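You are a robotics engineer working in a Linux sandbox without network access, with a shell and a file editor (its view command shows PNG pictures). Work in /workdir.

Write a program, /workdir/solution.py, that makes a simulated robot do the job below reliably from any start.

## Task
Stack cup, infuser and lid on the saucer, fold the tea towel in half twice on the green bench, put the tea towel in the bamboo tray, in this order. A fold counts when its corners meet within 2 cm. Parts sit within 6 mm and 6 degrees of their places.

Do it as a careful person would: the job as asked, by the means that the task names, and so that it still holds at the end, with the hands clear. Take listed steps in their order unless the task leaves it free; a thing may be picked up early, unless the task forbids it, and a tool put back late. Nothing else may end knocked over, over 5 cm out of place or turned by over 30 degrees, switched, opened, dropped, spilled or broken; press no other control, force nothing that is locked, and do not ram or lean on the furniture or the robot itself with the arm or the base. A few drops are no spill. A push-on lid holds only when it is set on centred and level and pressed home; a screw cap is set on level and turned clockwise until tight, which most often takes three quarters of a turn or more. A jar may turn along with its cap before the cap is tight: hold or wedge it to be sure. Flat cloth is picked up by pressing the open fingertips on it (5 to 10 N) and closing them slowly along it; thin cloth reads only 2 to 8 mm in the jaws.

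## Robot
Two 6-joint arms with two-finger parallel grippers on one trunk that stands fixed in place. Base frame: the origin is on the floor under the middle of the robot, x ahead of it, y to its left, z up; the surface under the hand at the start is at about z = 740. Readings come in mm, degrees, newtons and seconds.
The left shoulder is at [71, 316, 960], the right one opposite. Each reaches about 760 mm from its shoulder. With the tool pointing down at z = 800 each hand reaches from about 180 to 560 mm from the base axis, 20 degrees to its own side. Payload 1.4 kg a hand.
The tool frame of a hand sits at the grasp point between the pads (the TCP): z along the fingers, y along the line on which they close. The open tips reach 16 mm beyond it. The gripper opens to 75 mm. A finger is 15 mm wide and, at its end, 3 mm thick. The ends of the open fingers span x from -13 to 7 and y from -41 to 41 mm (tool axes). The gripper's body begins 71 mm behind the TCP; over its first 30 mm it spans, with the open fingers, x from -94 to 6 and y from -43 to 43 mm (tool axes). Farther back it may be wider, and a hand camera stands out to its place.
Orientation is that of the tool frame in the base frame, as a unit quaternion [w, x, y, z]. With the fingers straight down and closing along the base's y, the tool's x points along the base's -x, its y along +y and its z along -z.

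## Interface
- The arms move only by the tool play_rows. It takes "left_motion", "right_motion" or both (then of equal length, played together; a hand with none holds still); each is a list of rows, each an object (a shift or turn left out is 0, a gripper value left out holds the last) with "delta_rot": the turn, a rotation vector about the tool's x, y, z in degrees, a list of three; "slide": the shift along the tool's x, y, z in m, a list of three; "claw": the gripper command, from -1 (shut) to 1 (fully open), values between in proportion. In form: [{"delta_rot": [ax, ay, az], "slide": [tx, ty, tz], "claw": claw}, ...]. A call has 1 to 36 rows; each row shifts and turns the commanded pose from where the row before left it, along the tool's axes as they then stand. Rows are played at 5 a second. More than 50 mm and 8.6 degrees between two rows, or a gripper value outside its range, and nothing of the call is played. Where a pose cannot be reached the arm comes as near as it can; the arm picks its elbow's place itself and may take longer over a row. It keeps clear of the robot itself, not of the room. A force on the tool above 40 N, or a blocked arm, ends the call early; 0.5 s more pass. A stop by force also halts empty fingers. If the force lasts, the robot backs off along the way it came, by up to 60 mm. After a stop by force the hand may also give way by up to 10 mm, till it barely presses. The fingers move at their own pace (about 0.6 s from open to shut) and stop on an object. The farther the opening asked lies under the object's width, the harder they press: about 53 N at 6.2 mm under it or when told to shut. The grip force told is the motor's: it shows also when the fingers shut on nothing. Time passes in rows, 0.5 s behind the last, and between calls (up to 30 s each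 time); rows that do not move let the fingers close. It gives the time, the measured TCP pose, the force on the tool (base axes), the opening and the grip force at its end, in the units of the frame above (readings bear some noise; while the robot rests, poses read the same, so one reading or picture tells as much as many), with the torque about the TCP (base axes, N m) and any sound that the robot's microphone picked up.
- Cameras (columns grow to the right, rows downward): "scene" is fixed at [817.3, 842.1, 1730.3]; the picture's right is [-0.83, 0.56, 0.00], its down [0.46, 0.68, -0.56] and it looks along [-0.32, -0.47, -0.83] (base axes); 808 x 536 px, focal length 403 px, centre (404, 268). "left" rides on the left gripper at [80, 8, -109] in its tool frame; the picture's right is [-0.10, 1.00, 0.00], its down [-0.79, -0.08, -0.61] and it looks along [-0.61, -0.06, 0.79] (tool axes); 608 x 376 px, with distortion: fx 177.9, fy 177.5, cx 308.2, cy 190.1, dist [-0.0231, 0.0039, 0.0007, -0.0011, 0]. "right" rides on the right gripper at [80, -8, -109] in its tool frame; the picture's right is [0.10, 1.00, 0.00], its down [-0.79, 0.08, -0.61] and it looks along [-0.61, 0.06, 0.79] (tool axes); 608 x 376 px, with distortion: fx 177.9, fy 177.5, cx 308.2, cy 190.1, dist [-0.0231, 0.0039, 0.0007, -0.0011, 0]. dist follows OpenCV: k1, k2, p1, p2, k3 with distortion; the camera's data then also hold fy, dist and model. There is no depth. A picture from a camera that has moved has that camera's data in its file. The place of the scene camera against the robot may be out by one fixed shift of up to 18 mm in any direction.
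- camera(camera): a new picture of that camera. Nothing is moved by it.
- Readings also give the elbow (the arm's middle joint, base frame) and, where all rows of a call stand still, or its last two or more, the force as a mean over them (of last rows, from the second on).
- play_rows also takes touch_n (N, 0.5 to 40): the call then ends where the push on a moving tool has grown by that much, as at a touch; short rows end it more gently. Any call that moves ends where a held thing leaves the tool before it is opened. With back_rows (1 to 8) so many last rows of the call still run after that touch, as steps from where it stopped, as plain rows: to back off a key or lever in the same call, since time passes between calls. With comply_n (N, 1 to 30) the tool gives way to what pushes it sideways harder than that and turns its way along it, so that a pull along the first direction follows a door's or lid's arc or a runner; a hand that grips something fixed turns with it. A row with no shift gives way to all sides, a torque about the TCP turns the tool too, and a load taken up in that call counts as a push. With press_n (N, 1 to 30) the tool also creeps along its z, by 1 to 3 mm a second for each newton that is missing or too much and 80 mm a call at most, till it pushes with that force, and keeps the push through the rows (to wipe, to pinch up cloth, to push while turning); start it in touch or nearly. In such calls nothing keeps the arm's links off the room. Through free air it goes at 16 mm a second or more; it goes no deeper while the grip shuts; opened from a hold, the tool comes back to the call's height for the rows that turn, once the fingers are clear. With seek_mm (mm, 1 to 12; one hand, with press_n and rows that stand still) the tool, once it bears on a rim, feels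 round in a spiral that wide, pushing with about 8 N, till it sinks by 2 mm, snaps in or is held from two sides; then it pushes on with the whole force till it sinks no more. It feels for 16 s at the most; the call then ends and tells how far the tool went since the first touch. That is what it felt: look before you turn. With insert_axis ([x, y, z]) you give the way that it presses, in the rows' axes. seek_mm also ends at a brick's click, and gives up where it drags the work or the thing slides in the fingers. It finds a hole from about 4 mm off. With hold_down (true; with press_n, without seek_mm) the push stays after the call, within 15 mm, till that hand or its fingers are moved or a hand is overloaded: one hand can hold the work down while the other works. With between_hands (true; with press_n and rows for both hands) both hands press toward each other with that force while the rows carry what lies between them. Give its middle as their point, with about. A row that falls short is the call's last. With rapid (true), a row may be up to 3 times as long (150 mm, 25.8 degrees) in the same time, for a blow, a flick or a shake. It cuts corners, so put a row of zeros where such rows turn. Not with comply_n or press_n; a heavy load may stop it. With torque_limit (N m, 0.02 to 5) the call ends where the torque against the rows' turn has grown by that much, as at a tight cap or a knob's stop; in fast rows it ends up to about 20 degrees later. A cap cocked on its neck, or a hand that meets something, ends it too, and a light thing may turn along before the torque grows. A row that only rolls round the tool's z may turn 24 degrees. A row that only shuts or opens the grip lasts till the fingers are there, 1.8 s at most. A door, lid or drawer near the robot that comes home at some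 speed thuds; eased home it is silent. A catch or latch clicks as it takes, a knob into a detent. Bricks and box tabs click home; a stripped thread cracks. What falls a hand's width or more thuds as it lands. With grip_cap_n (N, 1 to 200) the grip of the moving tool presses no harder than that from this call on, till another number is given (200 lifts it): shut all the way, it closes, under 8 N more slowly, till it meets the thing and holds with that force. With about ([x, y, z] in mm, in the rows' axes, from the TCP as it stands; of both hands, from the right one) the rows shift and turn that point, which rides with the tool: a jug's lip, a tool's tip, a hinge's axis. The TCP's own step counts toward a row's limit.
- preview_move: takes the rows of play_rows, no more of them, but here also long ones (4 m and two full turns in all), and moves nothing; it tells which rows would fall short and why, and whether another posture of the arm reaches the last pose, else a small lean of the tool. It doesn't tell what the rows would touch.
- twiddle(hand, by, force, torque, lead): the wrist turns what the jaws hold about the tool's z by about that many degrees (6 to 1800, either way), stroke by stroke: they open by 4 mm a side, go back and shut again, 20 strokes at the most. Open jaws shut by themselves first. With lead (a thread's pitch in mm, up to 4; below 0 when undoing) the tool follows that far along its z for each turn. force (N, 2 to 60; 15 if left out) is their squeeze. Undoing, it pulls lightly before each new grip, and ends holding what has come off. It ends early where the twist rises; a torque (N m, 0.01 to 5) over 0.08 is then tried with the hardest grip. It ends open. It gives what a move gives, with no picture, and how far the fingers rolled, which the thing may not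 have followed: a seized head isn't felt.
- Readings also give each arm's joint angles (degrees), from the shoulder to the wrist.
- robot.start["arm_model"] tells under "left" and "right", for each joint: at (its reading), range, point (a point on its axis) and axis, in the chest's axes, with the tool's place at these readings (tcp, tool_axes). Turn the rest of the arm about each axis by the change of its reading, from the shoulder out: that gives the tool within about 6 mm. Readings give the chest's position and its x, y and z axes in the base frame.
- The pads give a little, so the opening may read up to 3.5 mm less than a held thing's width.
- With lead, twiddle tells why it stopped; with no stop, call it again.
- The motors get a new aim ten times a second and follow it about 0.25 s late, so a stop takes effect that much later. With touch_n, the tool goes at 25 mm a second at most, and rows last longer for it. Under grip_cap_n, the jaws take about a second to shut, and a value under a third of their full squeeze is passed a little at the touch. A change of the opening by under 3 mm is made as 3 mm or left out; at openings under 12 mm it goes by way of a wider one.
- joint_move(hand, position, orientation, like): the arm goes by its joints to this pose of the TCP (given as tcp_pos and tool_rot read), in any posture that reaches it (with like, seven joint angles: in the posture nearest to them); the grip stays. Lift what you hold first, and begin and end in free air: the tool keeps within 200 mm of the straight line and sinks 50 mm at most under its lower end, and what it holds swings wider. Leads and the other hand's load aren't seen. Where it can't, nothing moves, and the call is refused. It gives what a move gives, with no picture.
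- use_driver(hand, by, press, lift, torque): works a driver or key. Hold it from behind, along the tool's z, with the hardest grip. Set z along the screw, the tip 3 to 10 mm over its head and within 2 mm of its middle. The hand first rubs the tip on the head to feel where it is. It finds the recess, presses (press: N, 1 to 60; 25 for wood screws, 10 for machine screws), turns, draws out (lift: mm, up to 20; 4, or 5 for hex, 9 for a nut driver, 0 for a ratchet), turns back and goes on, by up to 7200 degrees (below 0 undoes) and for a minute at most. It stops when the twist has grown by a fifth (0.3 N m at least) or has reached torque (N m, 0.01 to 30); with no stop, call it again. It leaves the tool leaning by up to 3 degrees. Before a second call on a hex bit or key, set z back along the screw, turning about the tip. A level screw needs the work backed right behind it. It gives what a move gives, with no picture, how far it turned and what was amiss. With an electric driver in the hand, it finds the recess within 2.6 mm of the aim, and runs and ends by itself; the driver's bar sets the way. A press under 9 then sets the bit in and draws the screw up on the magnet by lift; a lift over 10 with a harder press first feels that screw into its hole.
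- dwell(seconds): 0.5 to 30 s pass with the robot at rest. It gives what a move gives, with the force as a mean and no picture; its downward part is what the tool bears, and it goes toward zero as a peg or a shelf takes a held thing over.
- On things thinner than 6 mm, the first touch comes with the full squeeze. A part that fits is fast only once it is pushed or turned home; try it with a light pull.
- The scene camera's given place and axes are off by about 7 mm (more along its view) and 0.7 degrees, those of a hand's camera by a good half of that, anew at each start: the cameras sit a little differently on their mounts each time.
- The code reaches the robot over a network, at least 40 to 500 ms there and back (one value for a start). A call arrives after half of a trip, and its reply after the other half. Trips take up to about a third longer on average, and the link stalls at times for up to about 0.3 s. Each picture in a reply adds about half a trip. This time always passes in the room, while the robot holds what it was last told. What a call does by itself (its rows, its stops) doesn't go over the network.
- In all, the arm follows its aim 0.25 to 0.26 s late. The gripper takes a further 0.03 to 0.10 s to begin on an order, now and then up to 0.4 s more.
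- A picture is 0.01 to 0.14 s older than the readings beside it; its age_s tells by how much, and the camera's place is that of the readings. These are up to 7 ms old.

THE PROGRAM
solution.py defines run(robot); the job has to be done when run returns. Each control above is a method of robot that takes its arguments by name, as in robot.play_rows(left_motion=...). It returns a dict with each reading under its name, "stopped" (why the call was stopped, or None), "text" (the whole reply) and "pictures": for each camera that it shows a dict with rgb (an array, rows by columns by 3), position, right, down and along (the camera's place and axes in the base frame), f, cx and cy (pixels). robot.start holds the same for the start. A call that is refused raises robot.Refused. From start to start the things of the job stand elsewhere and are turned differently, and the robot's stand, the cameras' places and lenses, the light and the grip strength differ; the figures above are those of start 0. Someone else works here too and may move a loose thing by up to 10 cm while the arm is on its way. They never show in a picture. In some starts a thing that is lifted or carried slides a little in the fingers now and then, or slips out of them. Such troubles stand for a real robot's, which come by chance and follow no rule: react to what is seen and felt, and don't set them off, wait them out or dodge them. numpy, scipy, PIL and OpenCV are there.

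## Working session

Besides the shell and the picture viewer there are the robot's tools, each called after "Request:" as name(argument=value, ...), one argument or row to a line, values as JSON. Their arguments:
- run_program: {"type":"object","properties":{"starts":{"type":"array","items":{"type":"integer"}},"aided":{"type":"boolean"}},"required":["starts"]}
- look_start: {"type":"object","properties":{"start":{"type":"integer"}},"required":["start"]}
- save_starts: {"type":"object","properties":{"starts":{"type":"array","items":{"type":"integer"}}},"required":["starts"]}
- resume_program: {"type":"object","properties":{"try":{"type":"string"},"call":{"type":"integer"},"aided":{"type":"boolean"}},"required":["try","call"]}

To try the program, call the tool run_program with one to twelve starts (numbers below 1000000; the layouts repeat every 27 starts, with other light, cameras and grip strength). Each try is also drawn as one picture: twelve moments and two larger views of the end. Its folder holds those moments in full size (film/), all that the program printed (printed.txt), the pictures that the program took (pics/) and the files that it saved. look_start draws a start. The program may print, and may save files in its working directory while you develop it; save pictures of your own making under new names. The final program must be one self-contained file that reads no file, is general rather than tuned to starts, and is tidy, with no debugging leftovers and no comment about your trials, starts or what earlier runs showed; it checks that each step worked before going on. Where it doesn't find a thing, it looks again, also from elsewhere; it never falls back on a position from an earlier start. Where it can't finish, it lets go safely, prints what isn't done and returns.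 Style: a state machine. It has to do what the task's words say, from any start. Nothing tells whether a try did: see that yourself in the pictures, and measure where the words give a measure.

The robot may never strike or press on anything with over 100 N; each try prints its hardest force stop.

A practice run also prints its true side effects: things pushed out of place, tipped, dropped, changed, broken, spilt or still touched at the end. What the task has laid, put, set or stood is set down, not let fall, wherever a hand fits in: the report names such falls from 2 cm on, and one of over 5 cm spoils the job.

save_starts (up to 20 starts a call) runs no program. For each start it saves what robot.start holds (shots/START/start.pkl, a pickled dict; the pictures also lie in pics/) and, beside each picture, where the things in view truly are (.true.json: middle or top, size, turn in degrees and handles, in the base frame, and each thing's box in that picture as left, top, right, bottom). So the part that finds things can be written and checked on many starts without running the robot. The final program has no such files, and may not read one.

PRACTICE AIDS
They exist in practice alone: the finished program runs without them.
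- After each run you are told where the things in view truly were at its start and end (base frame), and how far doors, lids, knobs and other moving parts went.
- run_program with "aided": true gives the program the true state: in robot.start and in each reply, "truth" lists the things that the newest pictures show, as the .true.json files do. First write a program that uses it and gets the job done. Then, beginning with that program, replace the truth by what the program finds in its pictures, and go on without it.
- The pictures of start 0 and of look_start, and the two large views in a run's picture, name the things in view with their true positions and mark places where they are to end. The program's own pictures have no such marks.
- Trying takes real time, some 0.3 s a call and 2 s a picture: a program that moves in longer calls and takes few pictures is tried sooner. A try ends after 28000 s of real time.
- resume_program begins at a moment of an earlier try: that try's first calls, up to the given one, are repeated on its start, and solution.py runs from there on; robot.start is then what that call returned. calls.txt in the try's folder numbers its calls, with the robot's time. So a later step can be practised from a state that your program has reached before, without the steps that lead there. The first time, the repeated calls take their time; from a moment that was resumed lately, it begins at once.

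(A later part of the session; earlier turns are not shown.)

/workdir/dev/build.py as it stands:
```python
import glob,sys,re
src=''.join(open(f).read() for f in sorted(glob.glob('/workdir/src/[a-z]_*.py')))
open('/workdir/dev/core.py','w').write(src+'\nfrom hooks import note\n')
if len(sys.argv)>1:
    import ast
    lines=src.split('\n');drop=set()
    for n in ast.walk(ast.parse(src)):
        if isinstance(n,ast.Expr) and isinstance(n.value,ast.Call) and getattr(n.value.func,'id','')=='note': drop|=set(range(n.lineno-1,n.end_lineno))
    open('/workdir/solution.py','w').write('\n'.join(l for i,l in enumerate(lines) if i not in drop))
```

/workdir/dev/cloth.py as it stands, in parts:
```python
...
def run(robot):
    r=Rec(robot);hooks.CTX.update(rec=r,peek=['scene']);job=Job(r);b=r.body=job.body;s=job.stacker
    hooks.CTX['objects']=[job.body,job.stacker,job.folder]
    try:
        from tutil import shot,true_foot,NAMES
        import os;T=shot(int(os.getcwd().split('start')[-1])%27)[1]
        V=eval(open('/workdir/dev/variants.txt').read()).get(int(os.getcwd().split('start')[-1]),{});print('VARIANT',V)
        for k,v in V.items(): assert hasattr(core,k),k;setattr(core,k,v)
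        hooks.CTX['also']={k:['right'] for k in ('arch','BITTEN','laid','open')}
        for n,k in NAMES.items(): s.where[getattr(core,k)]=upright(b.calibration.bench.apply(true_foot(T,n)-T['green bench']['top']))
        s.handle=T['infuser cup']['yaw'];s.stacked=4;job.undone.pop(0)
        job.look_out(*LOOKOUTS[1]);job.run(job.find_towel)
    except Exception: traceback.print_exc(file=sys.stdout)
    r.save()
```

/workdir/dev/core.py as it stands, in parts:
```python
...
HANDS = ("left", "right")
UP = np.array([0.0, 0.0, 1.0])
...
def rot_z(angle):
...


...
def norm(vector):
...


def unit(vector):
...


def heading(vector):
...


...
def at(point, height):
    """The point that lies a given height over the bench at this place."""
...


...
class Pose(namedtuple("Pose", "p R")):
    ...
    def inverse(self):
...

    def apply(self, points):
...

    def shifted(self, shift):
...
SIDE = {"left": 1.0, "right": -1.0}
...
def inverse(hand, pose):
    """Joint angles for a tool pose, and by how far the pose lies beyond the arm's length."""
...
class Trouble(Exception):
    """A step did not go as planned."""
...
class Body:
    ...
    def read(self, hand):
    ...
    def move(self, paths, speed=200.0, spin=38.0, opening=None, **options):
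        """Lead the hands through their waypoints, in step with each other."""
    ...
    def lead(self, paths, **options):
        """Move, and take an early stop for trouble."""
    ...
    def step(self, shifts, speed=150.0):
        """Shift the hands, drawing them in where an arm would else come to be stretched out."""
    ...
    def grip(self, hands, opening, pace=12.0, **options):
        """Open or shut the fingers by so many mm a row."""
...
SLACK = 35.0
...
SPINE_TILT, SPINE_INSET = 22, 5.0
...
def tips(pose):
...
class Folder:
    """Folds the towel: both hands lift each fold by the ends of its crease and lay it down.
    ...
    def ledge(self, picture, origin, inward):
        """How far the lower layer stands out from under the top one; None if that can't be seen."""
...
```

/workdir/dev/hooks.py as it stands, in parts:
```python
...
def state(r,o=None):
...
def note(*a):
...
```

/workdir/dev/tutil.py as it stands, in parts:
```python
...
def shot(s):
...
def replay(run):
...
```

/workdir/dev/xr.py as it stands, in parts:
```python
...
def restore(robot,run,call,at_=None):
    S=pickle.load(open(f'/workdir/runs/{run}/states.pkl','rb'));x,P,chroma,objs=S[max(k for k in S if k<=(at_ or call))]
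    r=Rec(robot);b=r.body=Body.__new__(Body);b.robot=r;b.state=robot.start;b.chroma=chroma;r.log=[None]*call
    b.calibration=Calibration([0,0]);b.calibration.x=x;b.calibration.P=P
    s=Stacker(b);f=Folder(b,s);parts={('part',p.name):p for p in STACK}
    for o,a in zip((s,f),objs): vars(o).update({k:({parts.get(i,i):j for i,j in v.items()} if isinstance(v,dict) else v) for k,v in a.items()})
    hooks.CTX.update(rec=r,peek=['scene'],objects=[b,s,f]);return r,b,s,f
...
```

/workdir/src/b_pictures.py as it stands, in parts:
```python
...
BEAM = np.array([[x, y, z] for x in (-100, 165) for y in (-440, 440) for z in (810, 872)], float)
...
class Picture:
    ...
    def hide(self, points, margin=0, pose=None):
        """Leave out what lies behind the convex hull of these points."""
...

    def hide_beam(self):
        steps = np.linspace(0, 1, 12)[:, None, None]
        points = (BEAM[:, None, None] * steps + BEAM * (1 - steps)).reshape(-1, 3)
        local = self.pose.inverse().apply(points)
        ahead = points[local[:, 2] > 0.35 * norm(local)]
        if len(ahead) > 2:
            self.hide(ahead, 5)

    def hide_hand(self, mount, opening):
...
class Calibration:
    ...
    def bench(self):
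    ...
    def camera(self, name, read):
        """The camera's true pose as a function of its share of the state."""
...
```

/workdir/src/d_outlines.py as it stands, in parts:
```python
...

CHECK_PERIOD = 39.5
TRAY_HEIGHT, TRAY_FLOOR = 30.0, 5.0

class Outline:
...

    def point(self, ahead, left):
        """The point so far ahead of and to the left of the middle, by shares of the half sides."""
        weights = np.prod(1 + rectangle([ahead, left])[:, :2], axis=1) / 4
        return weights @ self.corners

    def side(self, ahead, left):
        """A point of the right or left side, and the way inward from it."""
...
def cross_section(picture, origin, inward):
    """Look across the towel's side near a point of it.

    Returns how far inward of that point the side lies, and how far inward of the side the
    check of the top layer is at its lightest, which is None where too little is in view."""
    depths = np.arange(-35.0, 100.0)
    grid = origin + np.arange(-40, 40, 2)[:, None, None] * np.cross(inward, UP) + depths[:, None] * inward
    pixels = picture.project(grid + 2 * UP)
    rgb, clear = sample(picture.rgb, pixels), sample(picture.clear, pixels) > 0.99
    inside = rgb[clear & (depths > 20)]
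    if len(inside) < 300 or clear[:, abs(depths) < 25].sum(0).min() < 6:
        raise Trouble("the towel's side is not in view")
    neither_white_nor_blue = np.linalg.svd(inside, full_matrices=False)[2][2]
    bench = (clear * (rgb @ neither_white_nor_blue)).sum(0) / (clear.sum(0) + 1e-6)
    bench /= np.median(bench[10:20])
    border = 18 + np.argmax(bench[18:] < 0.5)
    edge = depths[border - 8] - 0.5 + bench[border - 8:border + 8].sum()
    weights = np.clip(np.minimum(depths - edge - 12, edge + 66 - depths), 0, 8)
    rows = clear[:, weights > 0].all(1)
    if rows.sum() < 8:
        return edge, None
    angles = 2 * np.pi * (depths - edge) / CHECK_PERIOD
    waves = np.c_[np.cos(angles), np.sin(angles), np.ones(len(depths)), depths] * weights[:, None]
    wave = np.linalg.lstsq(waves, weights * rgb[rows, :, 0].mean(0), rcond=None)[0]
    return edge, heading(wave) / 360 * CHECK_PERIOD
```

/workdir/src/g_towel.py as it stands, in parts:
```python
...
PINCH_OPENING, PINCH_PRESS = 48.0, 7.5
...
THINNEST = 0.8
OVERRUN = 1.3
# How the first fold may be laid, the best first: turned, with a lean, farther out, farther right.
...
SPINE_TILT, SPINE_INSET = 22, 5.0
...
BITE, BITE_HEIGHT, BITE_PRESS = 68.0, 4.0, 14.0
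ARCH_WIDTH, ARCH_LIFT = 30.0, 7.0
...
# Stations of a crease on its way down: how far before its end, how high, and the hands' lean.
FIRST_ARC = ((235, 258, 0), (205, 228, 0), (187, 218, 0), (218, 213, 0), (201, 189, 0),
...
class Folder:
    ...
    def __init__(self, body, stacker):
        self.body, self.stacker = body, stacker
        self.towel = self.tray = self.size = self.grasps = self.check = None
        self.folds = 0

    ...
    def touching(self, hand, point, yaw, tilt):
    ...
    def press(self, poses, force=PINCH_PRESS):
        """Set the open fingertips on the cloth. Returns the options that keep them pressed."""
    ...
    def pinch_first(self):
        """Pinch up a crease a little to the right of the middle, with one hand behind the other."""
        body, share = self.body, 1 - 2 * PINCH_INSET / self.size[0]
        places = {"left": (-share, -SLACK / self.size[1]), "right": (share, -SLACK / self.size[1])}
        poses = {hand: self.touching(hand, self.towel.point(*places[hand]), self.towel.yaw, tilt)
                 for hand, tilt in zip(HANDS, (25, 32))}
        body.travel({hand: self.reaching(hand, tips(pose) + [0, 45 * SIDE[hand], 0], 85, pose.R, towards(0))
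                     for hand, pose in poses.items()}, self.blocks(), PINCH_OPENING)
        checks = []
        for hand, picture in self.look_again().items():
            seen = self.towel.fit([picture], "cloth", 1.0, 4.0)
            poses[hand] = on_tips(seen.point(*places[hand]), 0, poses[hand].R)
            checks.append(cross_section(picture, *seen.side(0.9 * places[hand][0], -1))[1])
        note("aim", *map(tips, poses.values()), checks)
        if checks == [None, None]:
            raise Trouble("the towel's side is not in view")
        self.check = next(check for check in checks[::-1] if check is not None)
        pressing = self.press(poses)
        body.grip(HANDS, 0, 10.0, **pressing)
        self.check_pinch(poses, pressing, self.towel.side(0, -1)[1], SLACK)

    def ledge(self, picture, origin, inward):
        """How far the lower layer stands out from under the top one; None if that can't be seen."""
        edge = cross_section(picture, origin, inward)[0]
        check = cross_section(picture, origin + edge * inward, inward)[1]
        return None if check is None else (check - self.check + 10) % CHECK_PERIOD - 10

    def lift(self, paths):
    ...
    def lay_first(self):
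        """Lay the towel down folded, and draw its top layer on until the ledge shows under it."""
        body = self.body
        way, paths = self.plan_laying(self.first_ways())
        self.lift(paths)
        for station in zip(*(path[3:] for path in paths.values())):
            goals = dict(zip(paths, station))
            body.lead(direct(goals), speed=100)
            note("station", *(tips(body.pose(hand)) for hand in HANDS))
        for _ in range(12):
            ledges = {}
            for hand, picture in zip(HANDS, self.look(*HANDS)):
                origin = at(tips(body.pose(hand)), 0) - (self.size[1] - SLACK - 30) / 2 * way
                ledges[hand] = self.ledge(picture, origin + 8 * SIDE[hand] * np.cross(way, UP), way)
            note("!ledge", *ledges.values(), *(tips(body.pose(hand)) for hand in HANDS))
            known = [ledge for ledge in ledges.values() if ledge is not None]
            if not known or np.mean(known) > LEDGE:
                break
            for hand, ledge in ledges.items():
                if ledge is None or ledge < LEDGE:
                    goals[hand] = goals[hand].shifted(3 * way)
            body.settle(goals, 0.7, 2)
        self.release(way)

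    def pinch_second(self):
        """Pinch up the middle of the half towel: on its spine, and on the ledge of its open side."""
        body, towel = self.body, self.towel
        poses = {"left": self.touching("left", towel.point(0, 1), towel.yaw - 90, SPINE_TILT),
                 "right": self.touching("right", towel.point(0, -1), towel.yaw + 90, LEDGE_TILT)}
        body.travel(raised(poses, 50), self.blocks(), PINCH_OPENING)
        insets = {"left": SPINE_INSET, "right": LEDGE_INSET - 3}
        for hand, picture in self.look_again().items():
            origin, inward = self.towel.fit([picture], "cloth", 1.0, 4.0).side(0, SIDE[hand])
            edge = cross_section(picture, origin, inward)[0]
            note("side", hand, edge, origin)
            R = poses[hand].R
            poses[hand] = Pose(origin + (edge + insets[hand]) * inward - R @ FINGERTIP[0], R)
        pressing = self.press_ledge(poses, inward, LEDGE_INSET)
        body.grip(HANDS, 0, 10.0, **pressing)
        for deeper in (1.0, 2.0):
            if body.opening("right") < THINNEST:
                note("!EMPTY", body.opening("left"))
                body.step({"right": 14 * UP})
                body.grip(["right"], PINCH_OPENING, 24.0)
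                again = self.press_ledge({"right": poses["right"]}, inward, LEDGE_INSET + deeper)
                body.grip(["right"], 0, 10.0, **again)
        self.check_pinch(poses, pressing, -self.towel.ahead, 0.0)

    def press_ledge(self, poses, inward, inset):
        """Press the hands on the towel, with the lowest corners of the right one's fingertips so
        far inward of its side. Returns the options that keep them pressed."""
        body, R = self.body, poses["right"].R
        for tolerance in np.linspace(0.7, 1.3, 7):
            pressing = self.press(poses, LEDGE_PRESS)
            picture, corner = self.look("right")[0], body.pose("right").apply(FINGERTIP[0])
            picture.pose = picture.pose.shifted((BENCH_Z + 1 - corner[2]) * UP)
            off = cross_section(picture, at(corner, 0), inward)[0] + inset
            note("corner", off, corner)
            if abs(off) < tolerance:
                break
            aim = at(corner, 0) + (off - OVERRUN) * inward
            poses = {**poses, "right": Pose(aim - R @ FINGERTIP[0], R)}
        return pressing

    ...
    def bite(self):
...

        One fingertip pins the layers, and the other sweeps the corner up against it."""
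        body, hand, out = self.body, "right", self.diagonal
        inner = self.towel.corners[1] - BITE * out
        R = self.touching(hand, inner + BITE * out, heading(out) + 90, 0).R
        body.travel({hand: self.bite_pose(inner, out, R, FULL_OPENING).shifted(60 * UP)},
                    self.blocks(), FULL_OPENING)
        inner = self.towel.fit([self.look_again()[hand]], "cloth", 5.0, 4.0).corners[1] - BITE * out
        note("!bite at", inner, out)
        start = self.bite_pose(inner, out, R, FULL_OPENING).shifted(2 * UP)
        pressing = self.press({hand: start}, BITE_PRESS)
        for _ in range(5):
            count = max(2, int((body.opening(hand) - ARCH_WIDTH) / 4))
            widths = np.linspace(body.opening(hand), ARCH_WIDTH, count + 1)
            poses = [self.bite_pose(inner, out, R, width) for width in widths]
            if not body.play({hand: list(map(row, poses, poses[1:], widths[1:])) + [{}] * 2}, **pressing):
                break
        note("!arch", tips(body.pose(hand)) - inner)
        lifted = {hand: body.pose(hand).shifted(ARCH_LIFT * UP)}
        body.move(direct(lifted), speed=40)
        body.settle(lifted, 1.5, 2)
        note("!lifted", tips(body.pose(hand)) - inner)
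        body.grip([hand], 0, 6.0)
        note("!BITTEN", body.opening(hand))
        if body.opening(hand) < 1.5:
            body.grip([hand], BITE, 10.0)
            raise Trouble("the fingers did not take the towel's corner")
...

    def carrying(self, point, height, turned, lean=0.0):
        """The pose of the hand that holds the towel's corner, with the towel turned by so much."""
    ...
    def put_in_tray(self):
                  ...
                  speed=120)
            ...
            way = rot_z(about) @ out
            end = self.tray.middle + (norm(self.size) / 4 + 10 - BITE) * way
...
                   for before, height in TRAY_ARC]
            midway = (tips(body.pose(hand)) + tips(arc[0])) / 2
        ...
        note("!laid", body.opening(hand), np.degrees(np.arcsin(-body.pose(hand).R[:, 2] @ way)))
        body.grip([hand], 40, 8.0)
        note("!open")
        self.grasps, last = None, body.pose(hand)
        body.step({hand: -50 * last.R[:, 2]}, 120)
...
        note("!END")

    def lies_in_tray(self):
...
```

```bash
cd /workdir; python3 - <<'E'
p='src/g_towel.py';s=open(p).read()
def rep(a,b):
    global s
    assert s.count(a)==1,a
    s=s.replace(a,b)
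rep("OVERRUN = 1.3","OVERRUN = 2.0")
rep("LEDGE_TILT, LEDGE_INSET, LEDGE_PRESS = 28, 2.2, 7.5","LEDGE_TILT, LEDGE_INSET, LEDGE_PRESS = 28, 1.9, 13.0")
rep("RELEASE_LEAN = 0.0\n","RELEASE_LEAN, RELEASE_HEIGHT, RELEASE_OPENING = 0.0, 44.0, 60.0\nOVERHANG = (80.0, 0.0)\nDRAW_PRESS = 4.0\n")
rep("self.towel = self.tray = self.size = self.grasps = self.check = None","self.towel = self.tray = self.size = self.grasps = None")
rep('''        checks = []
''','')
rep('''            checks.append(cross_section(picture, *seen.side(0.9 * places[hand][0], -1))[1])
        note("aim", *map(tips, poses.values()), checks)
        if checks == [None, None]:
            raise Trouble("the towel's side is not in view")
        self.check = next(check for check in checks[::-1] if check is not None)
''','')
rep('''        edge = cross_section(picture, origin, inward)[0]
        check = cross_section(picture, origin + edge * inward, inward)[1]
        return None if check is None else (check - self.check + 10) % CHECK_PERIOD - 10
''','''        self.tray.hide(picture, TRAY_HEIGHT)
        edge = cross_section(picture, origin, inward)[0]
        check = None if edge is None else cross_section(picture, origin + edge * inward, inward)[1]
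        return None if check is None else (check - FIRST_CHECK + 10) % CHECK_PERIOD - 10

    def side_seen(self, picture, origin, inward):
        """How far inward of a point near it the towel's side lies."""
        self.tray.hide(picture, TRAY_HEIGHT)
        edge = cross_section(picture, origin, inward)[0]
        if edge is None:
            raise Trouble("the towel's side is not in view")
        return edge
''')
rep("""            edge = cross_section(picture, origin, inward)[0]
            note("side",""","""            edge = self.side_seen(picture, origin, inward)
            note("side",""")
rep("off = cross_section(picture, at(corner, 0), inward)[0] + inset","off = self.side_seen(picture, at(corner, 0), inward) + inset")
rep('"right": LEDGE_INSET - 3}','"right": LEDGE_INSET - OVERRUN}')
rep("np.linspace(0.7, 1.3, 7)","np.linspace(0.7, 1.3, 9)")
rep("""            note("corner", off, corner)""","""            note("corner", off, corner, *(np.array(body.state[h + "_moment"]) @ inward for h in HANDS), *(body.state[h + "_wrist_force"][2] for h in HANDS))""")
rep("""            end = self.tray.middle + (norm(self.size) / 4 + 10 - BITE) * way
            arc = [self.carrying(end - before * way, height, about, RELEASE_LEAN * (1 - before / 274))
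""","""            back = rot_z(self.tray.yaw) @ [*OVERHANG, 0]
            end = self.tray.middle + (norm(self.size) / 4 + 10 - BITE) * way - back
            arc = [self.carrying(end - before * way, max(height, RELEASE_HEIGHT + before / 2), about, RELEASE_LEAN * (1 - before / 274))
""")
rep("""        body.grip([hand], 40, 8.0)
""","""        body.grip([hand], RELEASE_OPENING, 24.0)
""")
rep("""        body.step({hand: 100 * UP - 80 * way})
        note("!END")
""","""        if back.any():
            note("!free")
            start = self.tray.middle - unit(back) * (abs(unit(back) @ rot_z(self.tray.yaw))[:2] @ self.tray.size / 2 - 76)
            pose = self.touching(hand, start, heading(way) + 90, 0).shifted((TRAY_FLOOR + 3) * UP)
            body.lead({hand: [pose.shifted(60 * UP)]}, opening=PINCH_OPENING)
            pressing = self.press({hand: pose}, DRAW_PRESS)
            note("!down")
            body.move({hand: [body.pose(hand).shifted(back)]}, speed=50, **pressing)
            body.step({hand: 50 * UP})
        body.step({hand: 90 * UP - 40 * way})
        note("!END")
""")
open(p,'w').write(s)
p='src/d_outlines.py';s=open(p).read()
rep("CHECK_PERIOD = 39.5\n","# The towel's check repeats after so many mm, and is at its lightest so far inward of the side.\nCHECK_PERIOD, FIRST_CHECK = 39.5, 18.0\n")
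rep('''    def point(self, ahead, left):''','''    def hide(self, picture, height):
        """Leave a box of this outline and height out of a picture."""
        steps = np.linspace(0, 1, 15)[:, None, None]
        rim = (self.corners * steps + np.roll(self.corners, 1, axis=0) * (1 - steps)).reshape(-1, 3)
        picture.hide_ahead(np.vstack([rim, rim + height * UP]), 2)

    def point(self, ahead, left):''')
rep('''    check of the top layer is at its lightest, which is None where too little is in view."""''','''    check of the top layer is at its lightest; None for either where too little is in view."""''')
rep('''    if len(inside) < 300 or clear[:, abs(depths) < 25].sum(0).min() < 6:
        raise Trouble("the towel's side is not in view")
''','''    seen = clear.sum(0) >= 6
    if len(inside) < 300 or not seen[abs(depths) < 17].all():
        return None, None
''')
rep("bench /= np.median(bench[10:20])\n","bench = np.where(seen, bench / np.median(bench[10:20][seen[10:20]]), 1.0 * (depths < 0))\n")
open(p,'w').write(s)
p='src/b_pictures.py';s=open(p).read()
rep('''    def hide_beam(self):
        steps = np.linspace(0, 1, 12)[:, None, None]
        points = (BEAM[:, None, None] * steps + BEAM * (1 - steps)).reshape(-1, 3)
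        local = self.pose.inverse().apply(points)
        ahead = points[local[:, 2] > 0.35 * norm(local)]
        if len(ahead) > 2:
            self.hide(ahead, 5)
''','''    def hide_ahead(self, points, margin):
        """Leave out the hull of those points that lie well in front of the camera."""
        local = self.pose.inverse().apply(points)
        ahead = points[local[:, 2] > 0.35 * norm(local)]
        if len(ahead) > 2:
            self.hide(ahead, margin)

    def hide_beam(self):
        steps = np.linspace(0, 1, 12)[:, None, None]
        self.hide_ahead((BEAM[:, None, None] * steps + BEAM * (1 - steps)).reshape(-1, 3), 5)
''')
open(p,'w').write(s)
E
python3 dev/build.py; sed -i "s/('arch','BITTEN','laid','open')/('BITTEN','open','free')/" dev/cloth.py; sed -i 's/note("!lifted"/note("lifted"/; s/note("!arch"/note("arch"/; s/note("!bite at"/note("bite at"/; s/note("!ledge"/note("ledge"/' src/g_towel.py; python3 dev/build.py
python3 - <<'E'
import sys;sys.path.insert(0,'/workdir/dev')
from tutil import *
for s in range(27):
    T=shot(s)[1];print(s,T['green bench']['top'][:2],np.round(T['tea towel']['centre'][:2]),end=' | ')
E
```

```text
0 [595.0, 50.0] [421.  46.] | 1 [495.0, -50.0] [337. -52.] | 2 [545.0, 50.0] [424.  60.] | 3 [545.0, 0.0] [471.  16.] | 4 [545.0, -200.0] [ 385. -203.] | 5 [595.0, 50.0] [427.  63.] | 6 [545.0, -50.0] [429. -55.] | 7 [545.0, 50.0] [452.  55.] | 8 [545.0, -50.0] [397. -30.] | 9 [495.0, 0.0] [351.  26.] | 10 [595.0, 0.0] [443.  15.] | 11 [495.0, -50.0] [336. -20.] | 12 [545.0, -100.0] [ 390. -107.] | 13 [595.0, -50.0] [490. -48.] | 14 [595.0, 0.0] [417.  13.] | 15 [495.0, -50.0] [341. -21.] | 16 [595.0, 0.0] [507.  -9.] | 17 [545.0, 0.0] [378.  -3.] | 18 [545.0, -100.0] [ 397. -108.] | 19 [545.0, -50.0] [376. -59.] | 20 [495.0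, -50.0] [378. -42.] | 21 [595.0, -100.0] [460. -95.] | 22 [545.0, 0.0] [459.  31.] | 23 [645.0, -150.0] [ 510. -145.] | 24 [595.0, -100.0] [445. -90.] | 25 [545.0, -50.0] [387. -21.] | 26 [495.0, -100.0] [ 336. -110.] | 
```

```bash
cd /workdir; python3 - <<'E'
import sys;sys.path.insert(0,'/workdir/dev')
from tutil import *
for run in ('138_start108','138_start111','138_start131','131_start31'):
    S=pickle.load(open(f'/workdir/runs/{run}/states.pkl','rb'))
    for b,p,P in replay(run):
        if p['tag'] not in('station','ledge') or p['cam']=='scene': continue
        f=Folder(b,None);vars(f).update(S[max(k for k in S if k<=p['call'])][3][1]);h=p['cam']
        way=unit(np.cross(UP,tips(b.pose('right'))-tips(b.pose('left'))));origin=at(tips(b.pose(h)),0)-(f.size[1]-SLACK-30)/2*way
        l=f.ledge(P,origin+8*SIDE[h]*np.cross(way,UP),way);print(h[0],None if l is None else round(l,1),end=' ')
    print()
E
cat > dev/variants.txt <<'E'
{135:dict(SPINE_INSET=1.),140:dict(SPINE_INSET=11.,RELEASE_LEAN=25.),148:dict(SPINE_INSET=1.,OVERHANG=(95.,0)),145:dict(SPINE_INSET=11.,OVERHANG=(95.,0)),
 136:dict(SPINE_INSET=1.,OVERHANG=(0,85.)),144:dict(SPINE_INSET=11.,OVERHANG=(0,85.),RELEASE_LEAN=25.),152:dict(SPINE_INSET=1.,OVERHANG=(0,70.)),137:dict(SPINE_INSET=11.,OVERHANG=(0,100.)),
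 143:dict(SPINE_INSET=1.,OVERHANG=(0,0),RELEASE_HEIGHT=55.,RELEASE_OPENING=75.),154:dict(SPINE_INSET=11.,OVERHANG=(0,0),RELEASE_HEIGHT=50.,RELEASE_OPENING=75.,RELEASE_LEAN=50.),
 160:dict(SPINE_INSET=1.,OVERHANG=(0,0),RELEASE_HEIGHT=50.,RELEASE_OPENING=30.,RELEASE_LEAN=50.),158:dict(SPINE_INSET=11.,OVERHANG=(80.,0))}
E
cat > /tmp/q.py <<'E'
# q RUN : one block per start
import sys,glob,re
for d in sorted(glob.glob(f'/workdir/runs/{sys.argv[1]}_*')):
    P=open(d+'/printed.txt').read().split('\n');N=open(d+'/notes.txt').read().split('\n') if glob.glob(d+'/notes.txt') else []
    s=int(d.split('start')[-1]);print(f'--- {s} L{s%27}',P[0][8:],[l for l in P[1:] if l and l[0]!='['][:4])
    for l in N:
        w=l.split(' ',2)[-1]
        if re.match(sys.argv[2] if len(sys.argv)>2 else r'!FOUND [12]|!BITTEN|!laid|!open|!free|!END',w): print('  ',re.sub(r'\[\d+,-?\d+\] yaw.*?\|\|','',w)[:170])
E
```

```text
l 0.7 r 1.6 
l -0.6 r 1.4 l -0.6 r 1.7 l -0.2 r 1.3 l 0.9 r 2.1 l 2.1 r 2.3 l 2.3 r 2.2 l 2.8 r 6.1 
l 8.4 r 11.5 
l 0.3 r -1.1 l 1.5 r 0.8 l 1.8 r 1.5 l 2.4 r 3.0 l 2.7 r 2.9 l 3.9 r 5.0 l 5.7 r 6.0 
```

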